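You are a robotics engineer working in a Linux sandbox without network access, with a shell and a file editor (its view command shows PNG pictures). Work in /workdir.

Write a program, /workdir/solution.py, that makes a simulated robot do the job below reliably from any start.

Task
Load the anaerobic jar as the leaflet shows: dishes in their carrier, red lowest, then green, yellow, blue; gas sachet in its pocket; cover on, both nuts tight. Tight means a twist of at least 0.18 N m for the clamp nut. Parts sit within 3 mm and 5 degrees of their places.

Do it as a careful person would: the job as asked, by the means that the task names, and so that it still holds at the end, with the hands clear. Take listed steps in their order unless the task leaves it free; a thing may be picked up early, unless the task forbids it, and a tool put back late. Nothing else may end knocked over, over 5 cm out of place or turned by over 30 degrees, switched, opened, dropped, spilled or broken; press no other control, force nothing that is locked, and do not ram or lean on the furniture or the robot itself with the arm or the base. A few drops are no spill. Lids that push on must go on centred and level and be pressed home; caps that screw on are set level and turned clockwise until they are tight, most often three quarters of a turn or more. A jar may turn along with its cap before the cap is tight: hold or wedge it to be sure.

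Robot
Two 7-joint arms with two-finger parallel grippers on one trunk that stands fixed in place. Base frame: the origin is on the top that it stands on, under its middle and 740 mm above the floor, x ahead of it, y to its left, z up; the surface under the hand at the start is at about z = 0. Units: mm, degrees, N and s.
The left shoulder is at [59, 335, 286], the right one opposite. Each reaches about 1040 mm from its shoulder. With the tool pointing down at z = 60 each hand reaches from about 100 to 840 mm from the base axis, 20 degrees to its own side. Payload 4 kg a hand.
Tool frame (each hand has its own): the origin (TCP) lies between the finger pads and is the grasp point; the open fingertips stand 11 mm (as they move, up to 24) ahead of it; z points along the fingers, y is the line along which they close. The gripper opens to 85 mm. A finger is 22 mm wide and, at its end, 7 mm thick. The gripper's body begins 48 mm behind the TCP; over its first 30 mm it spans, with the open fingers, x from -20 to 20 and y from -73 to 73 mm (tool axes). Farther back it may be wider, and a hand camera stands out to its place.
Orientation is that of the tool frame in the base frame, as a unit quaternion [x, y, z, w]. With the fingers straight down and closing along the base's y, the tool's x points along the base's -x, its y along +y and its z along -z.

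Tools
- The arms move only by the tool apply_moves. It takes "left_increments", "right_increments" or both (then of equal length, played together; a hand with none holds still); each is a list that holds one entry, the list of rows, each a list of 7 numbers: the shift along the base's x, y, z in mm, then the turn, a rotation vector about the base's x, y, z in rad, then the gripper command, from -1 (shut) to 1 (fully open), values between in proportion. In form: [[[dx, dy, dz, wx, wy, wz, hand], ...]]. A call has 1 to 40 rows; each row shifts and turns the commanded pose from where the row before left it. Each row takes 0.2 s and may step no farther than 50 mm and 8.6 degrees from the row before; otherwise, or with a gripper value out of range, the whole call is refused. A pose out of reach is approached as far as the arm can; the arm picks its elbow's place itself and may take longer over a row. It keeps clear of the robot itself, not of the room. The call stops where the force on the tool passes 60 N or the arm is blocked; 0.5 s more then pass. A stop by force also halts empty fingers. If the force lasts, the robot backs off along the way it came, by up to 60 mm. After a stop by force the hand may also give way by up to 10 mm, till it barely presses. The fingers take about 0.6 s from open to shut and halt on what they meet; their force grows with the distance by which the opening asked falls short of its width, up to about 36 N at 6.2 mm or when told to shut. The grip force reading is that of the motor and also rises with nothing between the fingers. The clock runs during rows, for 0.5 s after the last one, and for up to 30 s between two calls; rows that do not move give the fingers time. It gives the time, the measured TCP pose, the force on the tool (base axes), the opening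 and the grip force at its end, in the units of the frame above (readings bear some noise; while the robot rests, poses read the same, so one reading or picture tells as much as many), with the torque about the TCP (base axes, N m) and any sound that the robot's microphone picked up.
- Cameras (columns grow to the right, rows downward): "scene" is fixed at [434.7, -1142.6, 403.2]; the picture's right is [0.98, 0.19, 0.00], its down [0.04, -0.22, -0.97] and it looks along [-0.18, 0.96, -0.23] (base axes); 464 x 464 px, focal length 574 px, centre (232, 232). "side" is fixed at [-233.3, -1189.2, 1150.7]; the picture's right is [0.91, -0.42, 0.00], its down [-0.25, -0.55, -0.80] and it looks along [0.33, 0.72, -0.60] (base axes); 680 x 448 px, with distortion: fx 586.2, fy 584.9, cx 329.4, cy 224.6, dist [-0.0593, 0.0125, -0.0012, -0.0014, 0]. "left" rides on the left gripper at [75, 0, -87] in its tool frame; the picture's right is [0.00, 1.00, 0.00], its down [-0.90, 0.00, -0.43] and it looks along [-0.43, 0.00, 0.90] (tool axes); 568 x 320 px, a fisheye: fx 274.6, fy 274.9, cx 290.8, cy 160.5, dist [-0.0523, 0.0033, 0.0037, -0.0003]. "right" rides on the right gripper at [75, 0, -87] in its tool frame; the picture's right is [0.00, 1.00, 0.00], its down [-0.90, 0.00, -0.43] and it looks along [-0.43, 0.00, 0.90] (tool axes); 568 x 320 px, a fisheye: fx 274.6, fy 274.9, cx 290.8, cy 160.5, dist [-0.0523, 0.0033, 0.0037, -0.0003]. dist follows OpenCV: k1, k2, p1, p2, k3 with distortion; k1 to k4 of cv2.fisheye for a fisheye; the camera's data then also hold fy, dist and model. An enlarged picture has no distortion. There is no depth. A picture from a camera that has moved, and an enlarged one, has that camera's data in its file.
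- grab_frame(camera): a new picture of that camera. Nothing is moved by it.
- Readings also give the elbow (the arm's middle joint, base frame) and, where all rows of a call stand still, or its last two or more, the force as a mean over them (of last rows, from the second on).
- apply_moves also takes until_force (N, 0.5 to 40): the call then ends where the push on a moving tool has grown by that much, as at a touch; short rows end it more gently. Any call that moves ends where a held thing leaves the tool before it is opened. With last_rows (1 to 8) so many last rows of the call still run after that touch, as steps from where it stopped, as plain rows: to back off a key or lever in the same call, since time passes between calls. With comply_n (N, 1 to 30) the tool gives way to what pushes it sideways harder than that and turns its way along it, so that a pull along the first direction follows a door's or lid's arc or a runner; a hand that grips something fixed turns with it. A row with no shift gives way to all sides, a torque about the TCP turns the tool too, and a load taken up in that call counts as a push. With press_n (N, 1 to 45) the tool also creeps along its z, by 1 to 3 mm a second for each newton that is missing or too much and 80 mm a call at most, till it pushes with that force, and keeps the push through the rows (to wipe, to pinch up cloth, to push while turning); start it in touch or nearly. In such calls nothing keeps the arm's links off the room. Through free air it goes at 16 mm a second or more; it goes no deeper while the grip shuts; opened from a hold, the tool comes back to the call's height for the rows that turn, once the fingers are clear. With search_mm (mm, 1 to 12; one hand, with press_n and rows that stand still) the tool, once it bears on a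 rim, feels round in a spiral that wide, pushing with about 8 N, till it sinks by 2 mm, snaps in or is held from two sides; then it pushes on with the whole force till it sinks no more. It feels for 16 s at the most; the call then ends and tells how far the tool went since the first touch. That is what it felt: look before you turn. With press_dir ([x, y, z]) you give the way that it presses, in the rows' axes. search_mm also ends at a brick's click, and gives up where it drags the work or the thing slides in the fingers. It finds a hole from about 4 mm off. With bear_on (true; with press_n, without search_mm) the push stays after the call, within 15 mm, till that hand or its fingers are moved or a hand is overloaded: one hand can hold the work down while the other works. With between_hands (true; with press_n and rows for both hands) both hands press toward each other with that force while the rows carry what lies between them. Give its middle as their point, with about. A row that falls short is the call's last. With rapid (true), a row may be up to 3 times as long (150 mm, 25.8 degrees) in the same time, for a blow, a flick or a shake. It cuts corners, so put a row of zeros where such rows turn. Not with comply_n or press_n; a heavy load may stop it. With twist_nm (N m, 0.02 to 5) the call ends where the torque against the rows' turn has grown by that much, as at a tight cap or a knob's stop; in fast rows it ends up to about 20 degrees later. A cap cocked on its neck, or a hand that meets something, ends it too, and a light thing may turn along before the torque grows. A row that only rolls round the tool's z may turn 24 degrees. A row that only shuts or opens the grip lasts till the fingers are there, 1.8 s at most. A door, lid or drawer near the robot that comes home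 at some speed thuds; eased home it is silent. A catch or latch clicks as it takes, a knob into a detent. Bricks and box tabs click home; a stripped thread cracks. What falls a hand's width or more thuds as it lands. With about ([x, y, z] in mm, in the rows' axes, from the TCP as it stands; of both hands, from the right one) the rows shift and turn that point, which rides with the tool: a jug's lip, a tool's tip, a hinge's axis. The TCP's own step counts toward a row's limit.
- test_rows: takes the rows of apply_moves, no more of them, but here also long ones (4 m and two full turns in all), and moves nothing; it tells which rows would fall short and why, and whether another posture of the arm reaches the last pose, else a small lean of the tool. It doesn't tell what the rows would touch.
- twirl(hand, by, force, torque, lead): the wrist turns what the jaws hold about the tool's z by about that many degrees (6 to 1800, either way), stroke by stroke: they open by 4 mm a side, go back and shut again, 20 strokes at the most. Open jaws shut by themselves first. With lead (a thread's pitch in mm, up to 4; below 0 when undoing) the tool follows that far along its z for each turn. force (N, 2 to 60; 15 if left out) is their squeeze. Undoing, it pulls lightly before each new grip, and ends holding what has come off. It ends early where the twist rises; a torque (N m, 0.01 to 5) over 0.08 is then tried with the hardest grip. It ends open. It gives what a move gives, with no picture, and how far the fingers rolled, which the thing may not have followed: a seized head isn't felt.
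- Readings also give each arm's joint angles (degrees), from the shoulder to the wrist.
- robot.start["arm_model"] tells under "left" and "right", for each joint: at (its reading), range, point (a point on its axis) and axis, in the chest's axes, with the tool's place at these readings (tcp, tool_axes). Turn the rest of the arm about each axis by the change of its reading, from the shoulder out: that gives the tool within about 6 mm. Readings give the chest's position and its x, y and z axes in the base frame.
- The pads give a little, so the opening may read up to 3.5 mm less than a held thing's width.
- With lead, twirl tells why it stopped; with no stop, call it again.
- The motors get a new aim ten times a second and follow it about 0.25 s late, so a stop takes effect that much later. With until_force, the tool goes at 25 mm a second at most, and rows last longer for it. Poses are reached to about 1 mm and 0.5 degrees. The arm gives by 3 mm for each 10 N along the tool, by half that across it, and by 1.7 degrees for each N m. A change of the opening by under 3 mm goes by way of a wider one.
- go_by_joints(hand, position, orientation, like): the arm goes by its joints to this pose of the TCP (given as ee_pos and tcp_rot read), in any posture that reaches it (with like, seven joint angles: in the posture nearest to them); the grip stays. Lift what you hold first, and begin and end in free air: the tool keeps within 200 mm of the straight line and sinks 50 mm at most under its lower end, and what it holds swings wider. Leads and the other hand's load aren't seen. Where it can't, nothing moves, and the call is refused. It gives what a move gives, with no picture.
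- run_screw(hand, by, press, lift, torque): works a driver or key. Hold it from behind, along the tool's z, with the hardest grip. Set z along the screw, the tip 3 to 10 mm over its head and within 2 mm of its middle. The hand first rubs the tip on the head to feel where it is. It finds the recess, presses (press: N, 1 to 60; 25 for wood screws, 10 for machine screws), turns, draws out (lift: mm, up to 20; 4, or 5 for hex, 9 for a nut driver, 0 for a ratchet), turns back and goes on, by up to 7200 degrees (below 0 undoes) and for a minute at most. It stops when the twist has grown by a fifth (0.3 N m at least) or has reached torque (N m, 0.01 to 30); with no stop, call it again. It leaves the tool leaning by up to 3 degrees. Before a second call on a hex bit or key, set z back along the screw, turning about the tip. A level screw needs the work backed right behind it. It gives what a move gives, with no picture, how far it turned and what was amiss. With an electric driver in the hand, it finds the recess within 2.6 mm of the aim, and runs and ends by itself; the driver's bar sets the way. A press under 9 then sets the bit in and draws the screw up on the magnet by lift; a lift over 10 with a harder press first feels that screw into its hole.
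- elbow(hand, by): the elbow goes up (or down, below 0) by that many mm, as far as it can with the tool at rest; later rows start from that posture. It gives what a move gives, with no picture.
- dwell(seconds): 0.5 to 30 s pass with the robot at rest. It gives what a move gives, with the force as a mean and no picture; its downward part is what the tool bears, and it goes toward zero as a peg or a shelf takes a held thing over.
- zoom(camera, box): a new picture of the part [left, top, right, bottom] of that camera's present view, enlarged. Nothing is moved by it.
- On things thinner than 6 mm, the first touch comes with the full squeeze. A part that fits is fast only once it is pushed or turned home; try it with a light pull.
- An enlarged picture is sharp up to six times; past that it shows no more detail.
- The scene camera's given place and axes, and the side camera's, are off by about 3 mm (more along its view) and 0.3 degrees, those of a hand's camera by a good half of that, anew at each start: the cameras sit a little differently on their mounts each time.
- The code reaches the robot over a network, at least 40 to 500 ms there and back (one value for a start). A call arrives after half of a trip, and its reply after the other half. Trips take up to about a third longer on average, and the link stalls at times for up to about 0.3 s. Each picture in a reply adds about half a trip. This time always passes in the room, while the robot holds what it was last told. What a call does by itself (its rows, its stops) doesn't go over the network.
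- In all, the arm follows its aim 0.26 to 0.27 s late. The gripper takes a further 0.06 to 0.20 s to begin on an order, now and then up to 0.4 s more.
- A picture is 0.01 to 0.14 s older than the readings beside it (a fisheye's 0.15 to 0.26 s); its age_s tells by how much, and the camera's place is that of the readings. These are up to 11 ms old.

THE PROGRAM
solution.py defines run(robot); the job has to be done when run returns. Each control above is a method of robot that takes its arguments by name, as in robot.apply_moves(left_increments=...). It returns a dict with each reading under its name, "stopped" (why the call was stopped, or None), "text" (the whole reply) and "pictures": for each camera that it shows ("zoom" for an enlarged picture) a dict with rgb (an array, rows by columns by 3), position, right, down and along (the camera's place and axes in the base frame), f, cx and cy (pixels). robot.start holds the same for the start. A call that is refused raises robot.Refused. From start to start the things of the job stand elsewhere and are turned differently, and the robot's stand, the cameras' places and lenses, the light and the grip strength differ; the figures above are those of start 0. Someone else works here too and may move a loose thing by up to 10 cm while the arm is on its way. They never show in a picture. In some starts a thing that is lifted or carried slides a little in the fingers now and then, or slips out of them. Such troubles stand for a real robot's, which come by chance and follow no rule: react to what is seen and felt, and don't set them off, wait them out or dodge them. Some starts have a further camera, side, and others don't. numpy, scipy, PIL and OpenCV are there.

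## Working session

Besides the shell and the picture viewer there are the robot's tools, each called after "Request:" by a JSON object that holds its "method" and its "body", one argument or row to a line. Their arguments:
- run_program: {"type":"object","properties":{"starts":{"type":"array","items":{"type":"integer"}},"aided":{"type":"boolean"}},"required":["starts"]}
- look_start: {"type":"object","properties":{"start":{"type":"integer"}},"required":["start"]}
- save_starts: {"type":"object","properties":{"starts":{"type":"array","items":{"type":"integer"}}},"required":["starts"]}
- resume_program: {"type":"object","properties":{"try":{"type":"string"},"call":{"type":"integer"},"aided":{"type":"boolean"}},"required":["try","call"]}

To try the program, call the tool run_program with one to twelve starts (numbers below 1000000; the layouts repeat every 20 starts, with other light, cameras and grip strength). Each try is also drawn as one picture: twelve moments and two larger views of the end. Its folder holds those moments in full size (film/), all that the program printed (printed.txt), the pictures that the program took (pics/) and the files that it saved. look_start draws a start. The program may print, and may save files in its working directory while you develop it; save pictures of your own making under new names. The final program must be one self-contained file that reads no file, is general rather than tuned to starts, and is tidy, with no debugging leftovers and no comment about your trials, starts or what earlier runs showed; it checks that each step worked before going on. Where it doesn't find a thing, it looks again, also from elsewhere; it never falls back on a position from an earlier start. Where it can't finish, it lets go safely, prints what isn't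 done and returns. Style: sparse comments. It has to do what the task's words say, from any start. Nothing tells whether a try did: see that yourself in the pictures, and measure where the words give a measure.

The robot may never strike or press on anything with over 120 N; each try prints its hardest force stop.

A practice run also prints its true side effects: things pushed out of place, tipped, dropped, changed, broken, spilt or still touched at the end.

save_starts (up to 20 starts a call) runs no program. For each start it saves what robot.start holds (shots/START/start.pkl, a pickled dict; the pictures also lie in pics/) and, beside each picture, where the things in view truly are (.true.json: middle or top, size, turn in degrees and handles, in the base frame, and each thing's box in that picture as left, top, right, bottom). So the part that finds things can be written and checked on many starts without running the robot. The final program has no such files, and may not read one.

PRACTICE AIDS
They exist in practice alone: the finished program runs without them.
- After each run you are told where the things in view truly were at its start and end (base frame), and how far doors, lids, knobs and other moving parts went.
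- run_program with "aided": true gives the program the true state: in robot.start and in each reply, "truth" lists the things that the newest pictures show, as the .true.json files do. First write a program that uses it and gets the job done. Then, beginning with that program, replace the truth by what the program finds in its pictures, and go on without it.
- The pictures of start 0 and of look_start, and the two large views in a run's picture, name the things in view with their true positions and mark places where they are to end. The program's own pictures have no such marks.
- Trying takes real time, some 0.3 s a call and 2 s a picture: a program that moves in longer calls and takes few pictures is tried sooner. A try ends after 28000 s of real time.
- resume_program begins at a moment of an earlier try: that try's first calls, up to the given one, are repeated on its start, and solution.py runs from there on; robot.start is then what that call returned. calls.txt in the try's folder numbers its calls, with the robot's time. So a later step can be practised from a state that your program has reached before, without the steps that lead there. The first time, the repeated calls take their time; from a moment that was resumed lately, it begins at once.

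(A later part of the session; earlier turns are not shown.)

View /workdir/pics/m.png

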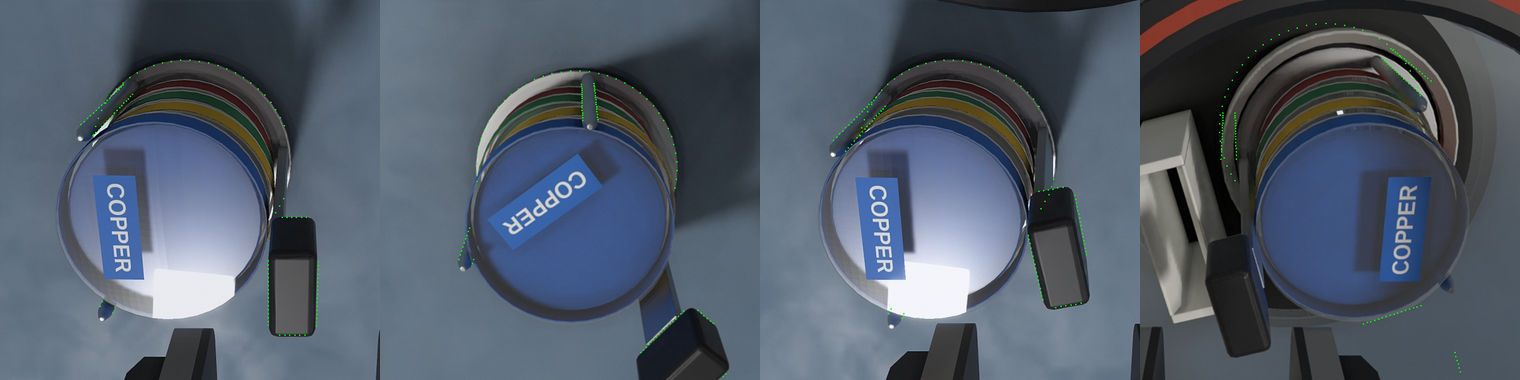

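```bash
cd /workdir/dev; ls; wc -l parts/*.py; cat parts/10_base.py parts/20_view.py
```

```text
base0.py
build_dev.sh
caps.py
collect.py
collect2.py
devrun.py
dv.py
ed.py
f1.py
g1.py
g2.py
g3.py
g4.py
g5.py
geo.py
m0.pkl
mktruth.py
mock.py
mont.py
nut_test.py
nut_test2.py
p1.py
parts
s1.py
skip_dishes.py
t1.py
t2.py
t3.py
t4.py
t5.py
t6.py
tab.py
truth.json
two_test.py
   83 parts/10_base.py
  251 parts/20_view.py
  169 parts/30_parts.py
  193 parts/40_arm.py
   85 parts/45_survey.py
  202 parts/50_plan.py
  243 parts/60_hands.py
  463 parts/70_job.py
 1689 total
"""Loads the anaerobic jar: dishes into the carrier, carrier and sachet into the jar, cover, nuts.

Units are mm, degrees and N. Poses are 4 x 4 matrices; a part's origin is the middle of its foot.
"""
import functools
import itertools

import cv2
import numpy as np
from scipy import ndimage
from scipy.spatial import cKDTree
from scipy.spatial.transform import Rotation


class Trouble(Exception):
    """A step did not work and may be tried again."""


def place(x=0.0, y=0.0, z=0.0, yaw=0.0):
    c, s = np.cos(np.radians(yaw)), np.sin(np.radians(yaw))
    return np.array([[c, -s, 0, x], [s, c, 0, y], [0, 0, 1, z], [0, 0, 0, 1.0]])


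def turn(vector):
    pose = np.eye(4)
    pose[:3, :3] = Rotation.from_rotvec(vector, degrees=True).as_matrix()
    return pose


def tool(x, y, z, yaw, pitch=0.0):
    """Fingers down, camera looking along yaw; a positive pitch swings the fingers to the camera's side."""
    return place(x, y, z, yaw) @ turn([0, 180 + pitch, 0])


def raised(pose, by):
    return place(z=by) @ pose


def at_height(pose, z):
    return raised(pose, z - pose[2, 3])


def carry(pose, points):
    return np.asarray(points, float) @ pose[:3, :3].T + pose[:3, 3]


def inverse(pose):
    return np.linalg.inv(pose)


def yaw_of(pose):
    return np.degrees(np.arctan2(-pose[0, 1], pose[1, 1]))


def tilt_of(pose):
    return np.degrees(np.arccos(np.clip(pose[2, 2], -1, 1)))


def wrap(angle, period=360.0):
    return (angle + period / 2) % period - period / 2


def turn_between(a, b):
    return Rotation.from_matrix(b[:3, :3] @ a[:3, :3].T).as_rotvec(degrees=True)


def apart(a, b):
    return float(np.linalg.norm(a[:2, 3] - b[:2, 3]))


def unit(v):
    return v / (np.linalg.norm(v, axis=-1, keepdims=True) + 1e-12)


def ramp(value, low, high):
    return np.clip((value - low) / (high - low), 0.0, 1.0)


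def note(*words):  #dev
    link = getattr(note, "link", None)  #dev
    text = " ".join(str(np.round(np.r_[w[:3, 3], yaw_of(w), min(tilt_of(w), 180 - tilt_of(w))], 2).tolist()) if getattr(w, "shape", 0) == (4, 4)  #dev
                    else str(np.round(w, 2).tolist()) if isinstance(w, (np.ndarray, float)) else str(w) for w in words)  #dev
    print(f"[{getattr(link, 'count', 0)} {link.state['time']:.0f}s]" if link else "", text)  #dev
# ---------------------------------------------------------------- pictures and edge fitting

CAMERA_AT = np.array([75.0, 0.0, -87.0])
ANY, LIGHTER, DARKER = np.zeros(3), np.ones(3) / 3, -np.ones(3) / 3
REDDER = np.array([0.7, -0.4, -0.3])


def tip_ahead(opening):
    """How far the fingertips stand ahead of the TCP."""
    return np.sqrt(57.5 ** 2 - (opening / 2 - 5.7) ** 2) - 33.0


def hand_boxes(opening):
    """The hand as boxes (low corner, high corner) in the tool frame, the fingers' six first."""
    half, tip = opening / 2, tip_ahead(opening)
    finger = [((-11, half, tip - 38), (11, half + 7, tip)),
              ((-11, half + 7, tip - 42), (11, half + 14, tip - 8)),
              ((-20, min(half, 15), -85), (20, half + 31, tip - 38))]
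    mirrored = [((low[0], -high[1], low[2]), (high[0], -low[1], high[2])) for low, high in finger]
    return [*finger, *mirrored,
            ((-20, -70, -90), (20, 70, -62)), ((66, -17, -114), (102, 17, -78)), ((38, -10, -126), (70, 10, -100)),
            ((-54, -18, -118), (-22, 18, -79)), ((-38, -38, -140), (38, 38, -97)), ((30, -46, -163), (80, 46, -138)),
            ((-45, -45, -350), (45, 45, -140))]


def box_points(low, high, spacing):
    axes = [np.linspace(a, b, int(np.ceil((b - a) / spacing)) + 1) for a, b in zip(low, high)]
    return np.stack(np.meshgrid(*axes, indexing="ij"), -1).reshape(-1, 3)


def shift(change):
    """The small motion (x, y, z, and a rotation vector) as a pose."""
    pose = turn(change[3:])
    pose[:3, 3] = change[:3]
    return pose


class View:
    """A picture from a hand's camera; mount is that camera's offset from its given place."""

    def __init__(self, picture, mount, tool_pose, opening):
        self.rgb = np.asarray(picture["rgb"], np.float32)
        self.mount, self.tool = mount, tool_pose
        self.given = place(*picture["position"])
        self.given[:3, :3] = np.column_stack([picture[k] for k in ("right", "down", "along")])
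        self.focal = np.array([picture["f"], picture.get("fy", picture["f"])])
        self.centre = np.array([picture["cx"], picture["cy"]])
        self.fisheye = np.array(picture["dist"]) if picture.get("model") == "fisheye" else None
        self.clear = np.ones(self.rgb.shape[:2], np.uint8)
        if self.fisheye is not None:
            self.clear[:] = 0
            cv2.circle(self.clear, (self.rgb.shape[1] // 2, self.rgb.shape[0] // 2), self.rgb.shape[1] // 2 - 8, 1, -1)
        for low, high in hand_boxes(opening)[:6]:
            self.hide(carry(tool_pose, box_points(np.subtract(low, 1.5), np.add(high, 1.5), 12)))

    @property
    def camera(self):
        return self.given @ shift(self.mount)

    def hide(self, points):
        pixels = np.clip(self.project(points), -5000, 5000).astype(np.int32)
        cv2.fillConvexPoly(self.clear, cv2.convexHull(pixels), 0)

    def project(self, points, mount=None):
        camera = self.camera if mount is None else self.given @ shift(mount)
        local = (points - camera[:3, 3]) @ camera[:3, :3]
        if self.fisheye is None:
            scale = 1 / np.maximum(local[..., 2], 1.0)
        else:
            off = np.hypot(local[..., 0], local[..., 1]) + 1e-9
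            angle = np.arctan2(off, local[..., 2])
            scale = angle * np.polyval([*self.fisheye[::-1], 1], np.minimum(angle, 1.5) ** 2) / off
        return self.centre + self.focal * local[..., :2] * scale[..., None]

    def sample(self, pixels, image=None):
        image = self.rgb if image is None else image
        flat = pixels.reshape(-1, 2).astype(np.float32)
        padded = np.zeros((-(-len(flat) // 1024) * 1024, 2), np.float32)
        padded[:len(flat)] = flat
        values = cv2.remap(image, padded.reshape(-1, 1024, 2), None, cv2.INTER_LINEAR)
        return values.reshape(len(padded), -1)[:len(flat)].reshape(pixels.shape[:-1] + image.shape[2:])

    def sees(self, pixels):
        return self.sample(pixels, self.clear) > 0


def arc(radius, z, centre=(0, 0), start=0.0, end=360.0, spacing=3.0):
    """Edge points as rows of position, outward normal and tangent."""
    count = max(4, int(radius * np.radians(end - start) / spacing))
    angle = np.radians(start + (np.arange(count) + 0.5) * (end - start) / count)
    c, s, zero = np.cos(angle), np.sin(angle), np.zeros(count)
    return np.column_stack([centre[0] + radius * c, centre[1] + radius * s, zero + z, c, s, zero, -s, c, zero])


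def line(start, end, normal, spacing=2.0):
    start, end = np.array(start, float), np.array(end, float)
    count = max(2, int(np.linalg.norm(end - start) / spacing))
    points = start + (np.arange(count)[:, None] + 0.5) / count * (end - start)
    return np.column_stack([points, np.tile([*unit(np.array(normal, float)), *unit(end - start)], (count, 1))])


def rectangle(x0, x1, y0, y1, z, inset=1.0, spacing=2.0):
    return np.vstack([line((x0 + inset, y0, z), (x1 - inset, y0, z), (0, -1, 0), spacing),
                      line((x0 + inset, y1, z), (x1 - inset, y1, z), (0, 1, 0), spacing),
                      line((x0, y0 + inset, z), (x0, y1 - inset, z), (-1, 0, 0), spacing),
                      line((x1, y0 + inset, z), (x1, y1 - inset, z), (1, 0, 0), spacing)])


def facing(edges, eye):
    return np.sum((eye - edges[:, :3]) * edges[:, 3:6], axis=1) > 0


def far_side(edges, eye):
    return edges[~facing(edges, eye)]


def near_side(edges, eye):
    return edges[facing(edges, eye)]


def outline(top, foot_z, eye):
    """The silhouette of an upright prism, given its top edge."""
    edges = top.copy()
    edges[facing(top, eye), 2] = foot_z
    return edges


def flanks(centre, radius, low, high, eye, spacing=3.0):
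    """The two silhouette lines of an upright cylinder."""
    way = eye[:2] - centre
    half = np.arccos(min(1.0, radius / (np.linalg.norm(way) + 1e-9)))
    lines = []
    for angle in np.arctan2(way[1], way[0]) + np.array([half, -half]):
        normal = np.array([np.cos(angle), np.sin(angle)])
        foot = centre + radius * normal
        lines.append(line((*foot, low), (*foot, high), (*normal, 0), spacing))
    return np.vstack(lines)


def half_turned(edges):
    return np.vstack([edges, edges * np.tile([-1, -1, 1], 3)])


def marked(*groups):
    """Joins (edges, colour step going outward) pairs into one table."""
    return np.vstack([np.column_stack([edges, np.tile(step, (len(edges), 1))]) for edges, step in groups])


def drawn(view, shape, pose):
    """The shape's edges that the view can show: table, pixels, pixel normals and pixels per mm."""
    edges = shape(carry(inverse(pose), view.camera[:3, 3]))
    pixels, outer, ahead = (view.project(carry(pose, edges[:, :3] + step))
                            for step in (0, 0.2 * edges[:, 3:6], 0.2 * edges[:, 6:9]))
    normals = unit((ahead - pixels)[:, ::-1] * [1, -1])
    normals *= np.sign(np.sum(normals * (outer - pixels), axis=1))[:, None]
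    scale = view.focal[0] / np.linalg.norm(carry(pose, edges[:, :3]) - view.camera[:3, 3], axis=1)
    keep = view.sees(pixels + 3 * normals) & view.sees(pixels - 3 * normals)
    return edges[keep], pixels[keep], normals[keep], scale[keep]


def contrast(inner, outer, expected):
    """The colour step across an edge against the local brightness, counted only the expected way."""
    step = (outer - inner) / ((inner + outer).mean(-1, keepdims=True) / 2 + 25)
    return np.where(expected.any(-1), np.sum(step * expected, -1), np.linalg.norm(step, axis=-1) / np.sqrt(3))


def trace(view, shape, pose, within):
    """Looks across each edge, within so many mm, for where the picture has it."""
    edges, pixels, normals, scale = drawn(view, shape, pose)
    if len(edges) < 8:
        raise Trouble("too little of the part is in view")
    span = np.maximum(within * scale, 2.0)
    along = np.linspace(-1, 1, 41)
    probes = pixels[:, None] + (span[:, None] * along)[..., None] * normals[:, None]
    gap = np.maximum(1.0, span / 16)[:, None, None] * normals[:, None]
    image = cv2.GaussianBlur(view.rgb, (0, 0), 0.8)
    inner, outer = view.sample(probes - gap, image), view.sample(probes + gap, image)
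    level = (inner + outer).mean((1, 2), keepdims=True) / 2 + 25
    step, expected = (outer - inner) / level, edges[:, None, 9:]
    response = np.where(expected.any(-1), np.sum(step * expected, -1), np.linalg.norm(step, axis=-1) / np.sqrt(3))
    peaks = response * (response >= ndimage.maximum_filter1d(response, 3, axis=1))
    best = 1 + np.argmax((np.sqrt(np.maximum(peaks, 0)) * (1 - 0.6 * along ** 2))[:, 1:-1], axis=1)
    before, here, after = (response[np.arange(len(best)), best + k] for k in (-1, 0, 1))
    fine = np.clip((before - after) / (2 * np.minimum(before - 2 * here + after, -1e-9)), -0.5, 0.5)
    found = pixels + ((along[best] + fine / 20) * span)[:, None] * normals
    return edges[:, :3], found, normals / scale[:, None], ramp(here, 0.012, 0.06) * (here >= np.maximum(before, after))


FLAT, LEVEL, FREE = (0, 1, 5), (0, 1, 2, 5), (0, 1, 2, 3, 4, 5)
COARSE, FINE = (3.0, 1.5, 0.8, 0.6), (0.8, 0.5, 0.4)


def fit(views, shape, pose, free=FLAT, ranges=COARSE, mounts=False, stiffness=0.02):
    """Moves the pose (and the camera's mount, if asked) onto the pictures' edges.

    Returns the pose and the share of the shape's edges that were found in their place.
    """
    free = list(free)
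    for within in ranges:
        traces = [trace(view, shape, pose, within) for view in views]

        def moved(values):
            change = np.zeros(6)
            change[free] = values[:len(free)]
            return pose @ shift(change)

        def misses(values):
            mount, trial = values[len(free):] if mounts else None, moved(values)
            return np.concatenate([np.sum((view.project(carry(trial, points), mount) - found) * normals, axis=1)
                                   for view, (points, found, normals, _) in zip(views, traces)])

        strength = np.concatenate([entry[3] for entry in traces])
        values = np.r_[np.zeros(len(free)), views[0].mount if mounts else []]
        prior = np.r_[np.full(len(free), stiffness), [0.3, 0.3, 0.3, 3, 3, 3] if mounts else []]
        slopes = np.column_stack([(misses(values + 0.01 * step) - misses(values)) / 0.01 for step in np.eye(len(values))])
        for width in within * np.array([1.0, 0.5, 0.3, 0.25, 0.25]):
            miss = misses(values)
            weighted = slopes.T * (strength / (1 + (miss / width) ** 2) ** 2)
            values = values - np.linalg.solve(weighted @ slopes + np.diag(prior ** 2), weighted @ miss + prior ** 2 * values)
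        share = float(np.mean(strength * (np.abs(misses(values)) < 0.45)))
        pose = moved(values)
        if mounts:
            views[0].mount[:] = values[len(free):]
    return pose, share


def search(view, shape, pose, radius, yaws=(0.0,), step=2.0):
    """The best few places for the shape within a radius of the pose, the best first."""
    offsets = box_points((-radius, -radius, 0), (radius, radius, 0), step)
    offsets = offsets[np.linalg.norm(offsets, axis=1) <= radius + 0.1]
    per_mm = view.focal[0] / np.linalg.norm(pose[:3, 3] - view.camera[:3, 3])
    image = cv2.GaussianBlur(view.rgb, (0, 0), max(0.7, 0.3 * step * per_mm))
    found = []
    for yaw in yaws:
        trial = pose @ place(yaw=yaw)
        edges, _, normals, scale = drawn(view, shape, trial)
        if len(edges) < 8:
            continue
        some = slice(None, None, len(edges) // 160 + 1)
        edges, gap = edges[some], (normals * np.maximum(0.6 * step * scale, 1.0)[:, None])[some]
        pixels = view.project(carry(trial, edges[:, :3]) + offsets[:, None])
        response = contrast(view.sample(pixels - gap, image), view.sample(pixels + gap, image), edges[:, 9:])
        scores = np.mean(np.tanh(response / 0.12) * view.sees(pixels - gap) * view.sees(pixels + gap), axis=1)
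        found += [(scores[k], place(*offsets[k]) @ trial) for k in np.argsort(-scores)[:12]]
    best = []
    for _, trial in sorted(found, key=lambda entry: -entry[0]):
        if all(apart(trial, other) > 1.6 * step or abs(wrap(yaw_of(trial) - yaw_of(other))) > 12 for other in best):
            best.append(trial)
    return best[:3]
```

```bash
cd /workdir/dev; cat parts/30_parts.py parts/40_arm.py
```

```text
# ---------------------------------------------------------------- the parts

STUD_X, STUD_TOP, RIM, SEAT_Y, POCKET_Y, JAR_FLOOR = 83.0, 138.0, 118.0, -14.2, 39.0, 8.0
DISH_RADIUS, DISH_HEIGHT, TRAY, SACHET_FOOT, COVER_PLATE = 28.5, 15.0, 3.0, 5.0, 9.0
YELLOWER = np.array([0.5, 0.0, -0.5])
TINTS = {"red": (0.7, -0.35, -0.35), "green": (-0.6, 0.7, -0.1), "yellow": (0.4, 0.3, -0.7), "blue": (-0.65, -0.05, 0.7)}


def jar_edges(eye):
    studs = np.vstack([flanks(np.array([x, 0.0]), 3.0, 122, STUD_TOP - 1.5, eye) for x in (STUD_X, -STUD_X)])
    lug = np.vstack([line((74, 12, 115.5), (92, 12, 115.5), (0, 1, 0)), line((74, -12, 115.5), (92, -12, 115.5), (0, -1, 0)),
                     line((94, -10, 115.5), (94, 10, 115.5), (1, 0, 0))])
    return marked((arc(64.9, RIM, spacing=5), REDDER), (arc(67.8, RIM, spacing=5), -REDDER),
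                  (outline(half_turned(lug), 110, eye), LIGHTER), (studs, ANY),
                  (far_side(arc(39.4, 13.5, (0, SEAT_Y)), eye), DARKER),
                  (far_side(rectangle(-25, 25, 30.5, 47.6, 60), eye), DARKER))


def cover_edges(eye, ears=(STUD_X, -STUD_X)):
    groups = [(half_turned(arc(72, COVER_PLATE, start=16, end=164, spacing=4)), ANY),
              (far_side(arc(13.9, 34, spacing=2.5), eye), LIGHTER),
              (near_side(half_turned(arc(6.7, 11.5, (0, 52), spacing=1.5)), eye), -YELLOWER)]
    for x in ears:
        heading = 0 if x > 0 else 180
        groups += [(arc(11.8, COVER_PLATE, (x, 0), heading - 75, heading + 75, 1.5), ANY),
                   (near_side(arc(3.8, COVER_PLATE, (x, 0), spacing=1), eye), LIGHTER)]
    return marked(*groups)


def carrier_edges(eye):
    rods = np.vstack([flanks(np.array([x, -18.0]), 1.95, 10, 62, eye) for x in (26, -26)])
    return marked((arc(33.9, 2.5, start=110, end=430), ANY), (rods, ANY),
                  (outline(rectangle(-10.6, 10.6, 29.7, 40.6, 99, 2, 1), 79.5, eye), LIGHTER))


def dish_edges(tint, eye):
    band = arc(28.45, 12.05, spacing=2.5)
    return marked((outline(band, 3.2, eye), -tint), (near_side(band, eye)[::2], ANY),
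                  (rectangle(-15, 15, -16.5, -5.5, 15.4, 1, 1.3), -tint))


def sachet_edges(eye, lowest=4.0):
    face = 3.3 * np.sign(eye[1])
    bands = [line((-16, face, z), (16, face, z), (0, 0, way)) for z, way in ((88.7, 1), (80, -1), (15.2, 1), (6.55, -1))
             if z > lowest and abs(eye[1]) > 15]
    sides = [flanks(np.array(corner), 2.0, lowest, 90, eye) for corner in itertools.product((17.9, -17.9), (1.05, -1.05))]
    sides = [side[(side[:, 3:5] * corner >= 0).all(1)] for side, corner in zip(sides, itertools.product((1, -1), (1, -1)))]
    return marked((far_side(rectangle(-19.5, 19.5, -3.55, 3.55, 94.7, 2, 1), eye), ANY), (np.vstack(sides), ANY),
                  *[(band, -YELLOWER) for band in bands])


def nut_edges(eye):
    angles = np.radians(np.arange(25) * 15)
    corners = np.column_stack([np.cos(angles), np.sin(angles)]) * np.where(np.arange(25) % 2, 12.55, 13.65)[:, None]
    star = np.vstack([line((*a, 16.3), (*b, 16.3), (b[1] - a[1], a[0] - b[0], 0), 1.2) for a, b in zip(corners, corners[1:])])
    return marked((outline(star, 6.1, eye), -REDDER), (arc(3.37, 16.8, spacing=0.7), LIGHTER))


def stud_edges(eye):
    sides = [flanks(np.zeros(2), 2.97, 1, 8.5, eye, 1.0)] if np.hypot(*eye[:2]) > 12 else []
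    return marked((np.vstack([*sides, arc(1.96, 10.5, spacing=0.6), far_side(arc(2.97, 9, spacing=0.6), eye)]), ANY))


def moved_edges(shape, offset, eye):
    edges = shape(carry(inverse(offset), eye))
    edges[:, :9] = (edges[:, :9].reshape(-1, 3, 3) @ offset[:3, :3].T).reshape(-1, 9)
    edges[:, :3] += offset[:3, 3]
    return edges


def past_stack(edges, top, eye):
    """The edges that a stack of dishes of this height does not hide."""
    points = edges[:, :3]
    shares = np.clip((top - points[:, 2:]) / (eye[2] - points[:, 2:]), 0, 1) * np.linspace(0.1, 1, 8)
    rays = points[:, None, :2] + shares[..., None] * (eye - points)[:, None, :2]
    return edges[(np.linalg.norm(rays, axis=2) > DISH_RADIUS + 0.5).all(1)]


def drum(radius, top, centre=(0, 0), inner=0.0):
    """Points on the side and the top of an upright cylinder or tube."""
    side = [arc(radius, z, centre, spacing=7)[:, :3] for z in np.arange(top, 0, -12)]
    return np.vstack(side + [arc(r, top, centre, spacing=7)[:, :3] for r in np.arange(inner, radius, 10)])


def block(half_x, y0, y1, z0, z1):
    return box_points((-half_x, y0, z0), (half_x, y1, z1), 8)


class Grip:
    """The tool's pose on a part, from the point where the fingertips come to lie."""

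    def __init__(self, tips, yaw, pitch, width, cost=0.0):
        x, y, z = tips
        lift = 11 * abs(np.sin(np.radians(pitch))) if z < 10 else 0.0
        self.pose = tool(x, y, z + lift, yaw, pitch) @ place(z=-tip_ahead(width))
        self.width, self.pitch, self.cost = width, pitch, cost + abs(pitch) / 150


class Kind:
    """A sort of part.

    edges: what close pictures show of it; solid: points on its surface; period: the turn after which it
    looks the same; signs: rings (shade, z, inner and outer radius, bad and good share) that wide pictures show.
    """

    def __init__(self, edges, solid, period, signs=(), grips=()):
        self.edges, self.solid, self.period, self.signs, self.grips = edges, np.vstack(solid), period, signs, grips
        self.radius, self.height = np.linalg.norm(self.solid[:, :2], axis=1).max(), self.solid[:, 2].max()


PITCHES = (0, 14, -14, 28, -28)
STUDS = [(STUD_X, 0), (-STUD_X, 0)]
JAR = Kind(jar_edges, [drum(72, RIM, inner=58), *[drum(13, 116, at) for at in STUDS],
                       *[drum(3, STUD_TOP, at) for at in STUDS]], 360,
           [("red", RIM, 64, 69, 0.05, 0.5), ("red", RIM, 50, 58, 0.25, 0), ("plain", JAR_FLOOR, 0, 55, 0, 0.5)])
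CARRIER = Kind(carrier_edges, [drum(34, TRAY), drum(1.8, 65, (26, -17.8)), drum(1.8, 65, (-26, -17.8)),
                               block(6, 29.5, 32.5, 0, 80), block(10.5, 29.7, 40.4, 80, 100)], 360,
               [("plain", TRAY, 0, 32, 0.3, 1), ("dark", TRAY, 0, 30, 0.9, 0.2), ("bench", 0, 39, 47, 0.2, 0.9),
                ("dark", 92, 29, 41, -0.02, 0.06)],
               [Grip((0, 35, 82), yaw, pitch, 11) for yaw in (0, 180) for pitch in PITCHES]
               + [Grip((0, 35, 82), yaw, pitch, 21, 0.45) for yaw in (90, -90) for pitch in PITCHES])
DISH_GRIPS = ([Grip((0, 6, 4), yaw, 0, 57) for yaw in (90, -90)]
              + [Grip((0, 0, 4), yaw, pitch, 57, 0.05) for yaw in range(0, 360, 30) for pitch in PITCHES])
DISHES = {colour: Kind(functools.partial(dish_edges, np.array(tint)), [drum(DISH_RADIUS, DISH_HEIGHT)], 360,
                       [(colour, 13, 0, 27, 0.03, 0.9), ("bench", 13, 36, 44, 0.1, 0.9)], DISH_GRIPS)
          for colour, tint in TINTS.items()}
SACHET = Kind(sachet_edges, [block(20, -4, 4, 0, 95)], 180,
              [("dark", 4, 0, 28, 0.1, 0.7), ("bench", 0, 48, 58, 0.2, 0.9), ("bench", 70, 0, 6, 0.7, 0.1)],
              [Grip((0, -6, 83), yaw, pitch, 40) for yaw in (90, -90) for pitch in PITCHES])
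STAND = Kind(None, [block(35, -25, 25, 0, 4), block(26, -10, 10, 4, 30)], 180)
COVER = Kind(cover_edges, [drum(72, COVER_PLATE), drum(14, 36), drum(7, 21, (0, 52)), drum(7, 21, (0, -52)),
                           *[drum(12, COVER_PLATE, at) for at in STUDS]], 180,
             [("plain", COVER_PLATE, 20, 68, 0.4, 1), ("dark", 30, 0, 12, 0, 0.7), ("bench", COVER_PLATE, 80, 90, 0, 0.9)],
             [Grip((0, 0, 14), side + off, pitch, 28, abs(off) / 300) for side in (90, -90) for off in (0, 25, -25)
              for pitch in PITCHES[:3]])
STUD = Kind(stud_edges, [drum(3, 11)], 360)
NUT = Kind(nut_edges, [drum(13, 17)], 30, [("red", 15, 0, 12, 0.1, 0.9), ("bench", 15, 19, 28, 0.1, 0.8)],
           [Grip((0, 0, 6), yaw, pitch, 25) for yaw in range(15, 360, 30) for pitch in PITCHES])
NUT_SEAT, NUT_GRIP, NUT_OPENING, LAST_STROKE = RIM + COVER_PLATE, NUT.grips[0].pose[2, 3], 36.0, 80.0


class Part:
    """A thing of the job; it rides with its holder, which is another part, an arm or None for the bench."""

    def __init__(self, name, kind):
        self.name, self.kind, self.holder, self.offset = name, kind, None, None
        self.grip, self.lost, self.seated, self.failures = None, True, False, 0

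    @property
    def pose(self):
        return self.offset if self.holder is None else self.holder.pose @ self.offset

    def seen_at(self, pose):
        self.offset = pose if self.holder is None else inverse(self.holder.pose) @ pose

    def pass_to(self, holder):
        pose, self.holder = self.pose, holder
        self.seen_at(pose)

    def rides_on(self, other):
        return self is other or self.holder is other or (isinstance(self.holder, Part) and self.holder.rides_on(other))

    def root(self):
        return self.holder.root() if isinstance(self.holder, Part) else self

    def twins(self, pose):
        return [pose @ place(yaw=yaw) for yaw in range(0, 360, self.kind.period)]


# ---------------------------------------------------------------- arms

FULL_OPENING, STRIDE, SPIN = 85.0, 45.0, 8.4


class Arm:
    def __init__(self, link, side):
        self.link, self.side = link, side
        self.outward = 1 if side == "left" else -1
        model = link.reply["arm_model"][side]
        joints = np.array(model["point"]) + link.reply["chest position"]
        self.shoulder = np.array([*joints[0, :2], joints[1, 2]])
        self.upper = np.linalg.norm(joints[3] - self.shoulder)
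        self.fore = np.linalg.norm(joints[5] - joints[3])
        self.hand = np.linalg.norm(np.subtract(model["tcp"], model["point"][5]))
        self.mount = np.zeros(6)
        self.grip = 1.0
        self.first_view = View(link.reply["pictures"][side], self.mount, self.pose, self.opening)
        self.rest = tool(280, 400 * self.outward, 400, 90 * self.outward)
        self.calibrated = False

    def reading(self, name):
        return np.array(self.link.state[f"{self.side}_{name}"], float)

    @property
    def pose(self):
        pose = place(*self.reading("ee_pos"))
        pose[:3, :3] = Rotation.from_quat(self.reading("tcp_rot")).as_matrix()
        return pose

    @property
    def opening(self):
        return float(self.reading("width"))

    @property
    def twist(self):
        """The torque against a clockwise turn."""
        return float(self.reading("wrist_torque")[2])

    def posture(self, pose):
        """With the elbow up: the elbow and wrist points; the angles of shoulder, elbow, wrist and roll."""
        axis = pose[:3, 2]
        wrist = pose[:3, 3] - self.hand * axis
        dx, dy, dz = wrist - self.shoulder
        out = np.hypot(dx, dy) + 1e-9
        cosine = (out ** 2 + dz ** 2 - self.upper ** 2 - self.fore ** 2) / (2 * self.upper * self.fore)
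        bend = np.arccos(np.clip(cosine, -1, 1))
        lean = np.arctan2(out, dz) - np.arctan2(self.fore * np.sin(bend), self.upper + self.fore * np.cos(bend))
        elbow = self.shoulder + self.upper * np.array([np.sin(lean) * dx / out, np.sin(lean) * dy / out, np.cos(lean)])
        fore = unit(wrist - elbow)
        across = np.array([-dy, dx, 0.0]) / out
        hinge = np.cross(fore, axis)
        hinge = hinge * np.sign(hinge @ across) + 0.05 * across
        roll = np.arctan2(hinge @ pose[:3, 0], -hinge @ pose[:3, 1])
        flex = np.arccos(np.clip(fore @ axis, -1, 1))
        return elbow, wrist, *np.degrees([lean, bend, flex, roll])

    def skeleton(self, pose):
        """Points along the middle of the arm and the hand, and out to the camera."""
        elbow, wrist = self.posture(pose)[:2]
        palm, camera = carry(pose, [(0, 0, -70), (60, 0, -110)])
        return np.vstack([np.linspace(a, b, 8) for a, b in ((camera, palm), (palm, wrist), (wrist, elbow))])

    def roll(self, pose):
        return self.posture(pose)[-1]

    def leeway(self, pose):
        """From 0 (too near to the other hand at rest) to 1."""
        points = carry(pose, [(0, 0, -100), (0, 0, -self.hand)])[:, :2]
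        return ramp(np.linalg.norm(points - self.rest[:2, 3] * [1, -1], axis=1).min(), 195, 250)

    def reach(self, pose):
        """From 0 (out of reach) to 1 (all joints well inside their ranges)."""
        _, wrist, _, bend, flex, roll = self.posture(pose)
        out = wrist[:2] - self.shoulder[:2]
        bearing = np.degrees(np.arctan2(out[1], out[0])) * self.outward
        return float(min(ramp(bend, 143.5, 137), ramp(bend, 18, 40), ramp(flex, 114, 102), ramp(abs(roll), 170, 115),
                         ramp(np.linalg.norm(out), 150, 220), ramp(bearing, -125, -105), ramp(bearing, 75, 50), self.leeway(pose)))

    def drawn_in(self, pose):
        """The pose brought in towards the shoulder, clear of the far side of the bench."""
        out = pose[:2, 3] - self.shoulder[:2]
        return place(*(-unit(out) * max(0.0, np.linalg.norm(out) - 420))) @ pose

    def sweep(self, start, end):
        """Poses from start to end round the arm's base, the wrist rolling the way that it can."""
        ends = []
        for pose in (start, end):
            x, y = pose[:2, 3] - self.shoulder[:2]
            lean = Rotation.from_matrix((inverse(tool(0, 0, 0, yaw_of(pose))) @ pose)[:3, :3]).as_rotvec(degrees=True)
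            bearing = np.degrees(np.arctan2(y, x))
            roll = self.roll(pose)
            roll += wrap(yaw_of(pose) - bearing + 180 - roll)
            ends.append(np.array([np.hypot(x, y), bearing, pose[2, 3], roll + bearing - 180, *lean]))
        change = ends[1] - ends[0]
        length = np.linalg.norm([change[0], np.radians(change[1]) * max(ends[0][0], ends[1][0]), change[2]])
        count = int(max(length / STRIDE, np.linalg.norm(change[3:]) / SPIN) * 1.05) + 1
        poses = []
        for out, bearing, z, yaw, *lean in np.linspace(*ends, count + 1):
            x, y = self.shoulder[:2] + out * np.array([np.cos(np.radians(bearing)), np.sin(np.radians(bearing))])
            poses.append(tool(x, y, z, yaw) @ turn(lean))
        return poses

    def rows(self, poses, step, spin):
        """Rows through the poses, slowing down at the ends and at corners."""
        poses = [self.pose, *poses]
        legs = [np.r_[b[:3, 3] - a[:3, 3], turn_between(a, b)] for a, b in zip(poses, poses[1:])]
        legs = [leg for leg in legs if np.abs(leg).max() > 0.02] or [np.zeros(6)]
        rows = []
        for before, leg, after in zip([None, *legs], legs, [*legs[1:], None]):
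            size = max(np.linalg.norm(leg[:3]) / step, np.linalg.norm(leg[3:]) / spin)
            shares = np.ones(max(1, int(np.ceil(size))))
            if np.linalg.norm(leg[:3]) > 12 < step:
                if before is None or unit(before[:3]) @ unit(leg[:3]) < 0.7:
                    shares = np.r_[0.4, shares]
                if after is None or unit(after[:3]) @ unit(leg[:3]) < 0.7:
                    shares = np.r_[shares, 0.5, 0.2]
            rows += [np.r_[leg[:3], np.radians(leg[3:])] * share for share in shares / shares.sum()]
        return [[*map(float, row), self.grip] for row in rows]

    def still(self, count):
        return [[0.0] * 6 + [self.grip]] * count

    def play(self, rows, **options):
        for first in range(0, len(rows), 40):
            reply = self.link.call("apply_moves", **{f"{self.side}_increments": [rows[first:first + 40]]}, **options)
            if reply["stopped"]:
                return reply["stopped"]
        return None

    def follow(self, poses, step=STRIDE, pause=0, **options):
        """Goes through the poses; returns why it stopped short, if it did."""
        return self.play(self.rows(poses, step, SPIN) + self.still(pause), **options)

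    def can_follow(self, poses):
        rows = self.rows(poses[::-(len(poses) // 20 + 1)][::-1], 1e4, 1e4)
        return "every row is in reach" in self.link.call("test_rows", **{f"{self.side}_increments": [rows]})

    def settle(self, pose, within=0.5, tries=4):
        for _ in range(tries):
            off = pose[:3, 3] - self.pose[:3, 3]
            if np.linalg.norm(off * [1, 1, 0.5]) < within and np.linalg.norm(turn_between(self.pose, pose)) < 0.3:
                return
            self.follow([pose], step=10)

    def ask_opening(self, opening):
        self.grip = float(np.clip(2 * opening / FULL_OPENING - 1, -1, 1))

    def set_opening(self, opening):
        self.ask_opening(opening)
        self.play(self.still(1))

    def spin(self, by, step, sink=0.0, **options):
        """Rolls the upright tool clockwise by so many degrees; returns why it stopped short, if it did."""
        count = max(1, int(np.ceil(abs(by) / step)))
        return self.play([[0.0, 0.0, -sink / count, 0.0, 0.0, -float(np.radians(by)) / count, self.grip]] * count, **options)

    def raise_elbow(self, slack):
        """Brings the elbow back up if it has swung aside, where it might meet the room."""
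        off = self.reading("elbow") - self.posture(self.pose)[0]
        if np.linalg.norm(off) > slack and abs(self.roll(self.pose)) < 135:
            self.link.call("elbow", hand=self.side, by=200)
            note("   elbow", self.side, off, "->", self.reading("elbow") - self.posture(self.pose)[0], "roll", self.roll(self.pose))  #dev

    def unwind(self):
        """Goes to the rest pose by the joints, into the posture with the elbow up."""
        _, _, lean, bend, flex, roll = self.posture(self.rest)
        self.link.call("go_by_joints", hand=self.side, position=self.rest[:3, 3].tolist(),
                       orientation=Rotation.from_matrix(self.rest[:3, :3]).as_quat().tolist(),
                       like=[0.0, float(lean), 0.0, float(bend), 0.0, float(flex), float(-self.outward * roll)])


class Link:
    """Passes calls to the robot and keeps its latest readings."""

    def __init__(self, robot):
        self.robot, self.reply, self.state = robot, robot.start, dict(robot.start)
        note.link = self  #dev

    def call(self, name, **arguments):
        try:
            self.reply = getattr(self.robot, name)(**arguments)
        except self.robot.Refused as refusal:
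            raise Trouble(f"{name} was refused: {refusal}") from None
        self.state.update(self.reply)
        self.count = getattr(self, "count", 0) + 1  #dev
        self.shots = getattr(self, "shots", 0) + (name in ("zoom", "grab_frame"))  #dev
        if self.reply.get("stopped"): note("   STOP", name, self.reply["stopped"][:110])  #dev
        for k in self.reply:  #dev
            if "sound" in k or "heard" in k: note("   SOUND", k, self.reply[k])  #dev
        return self.reply
```

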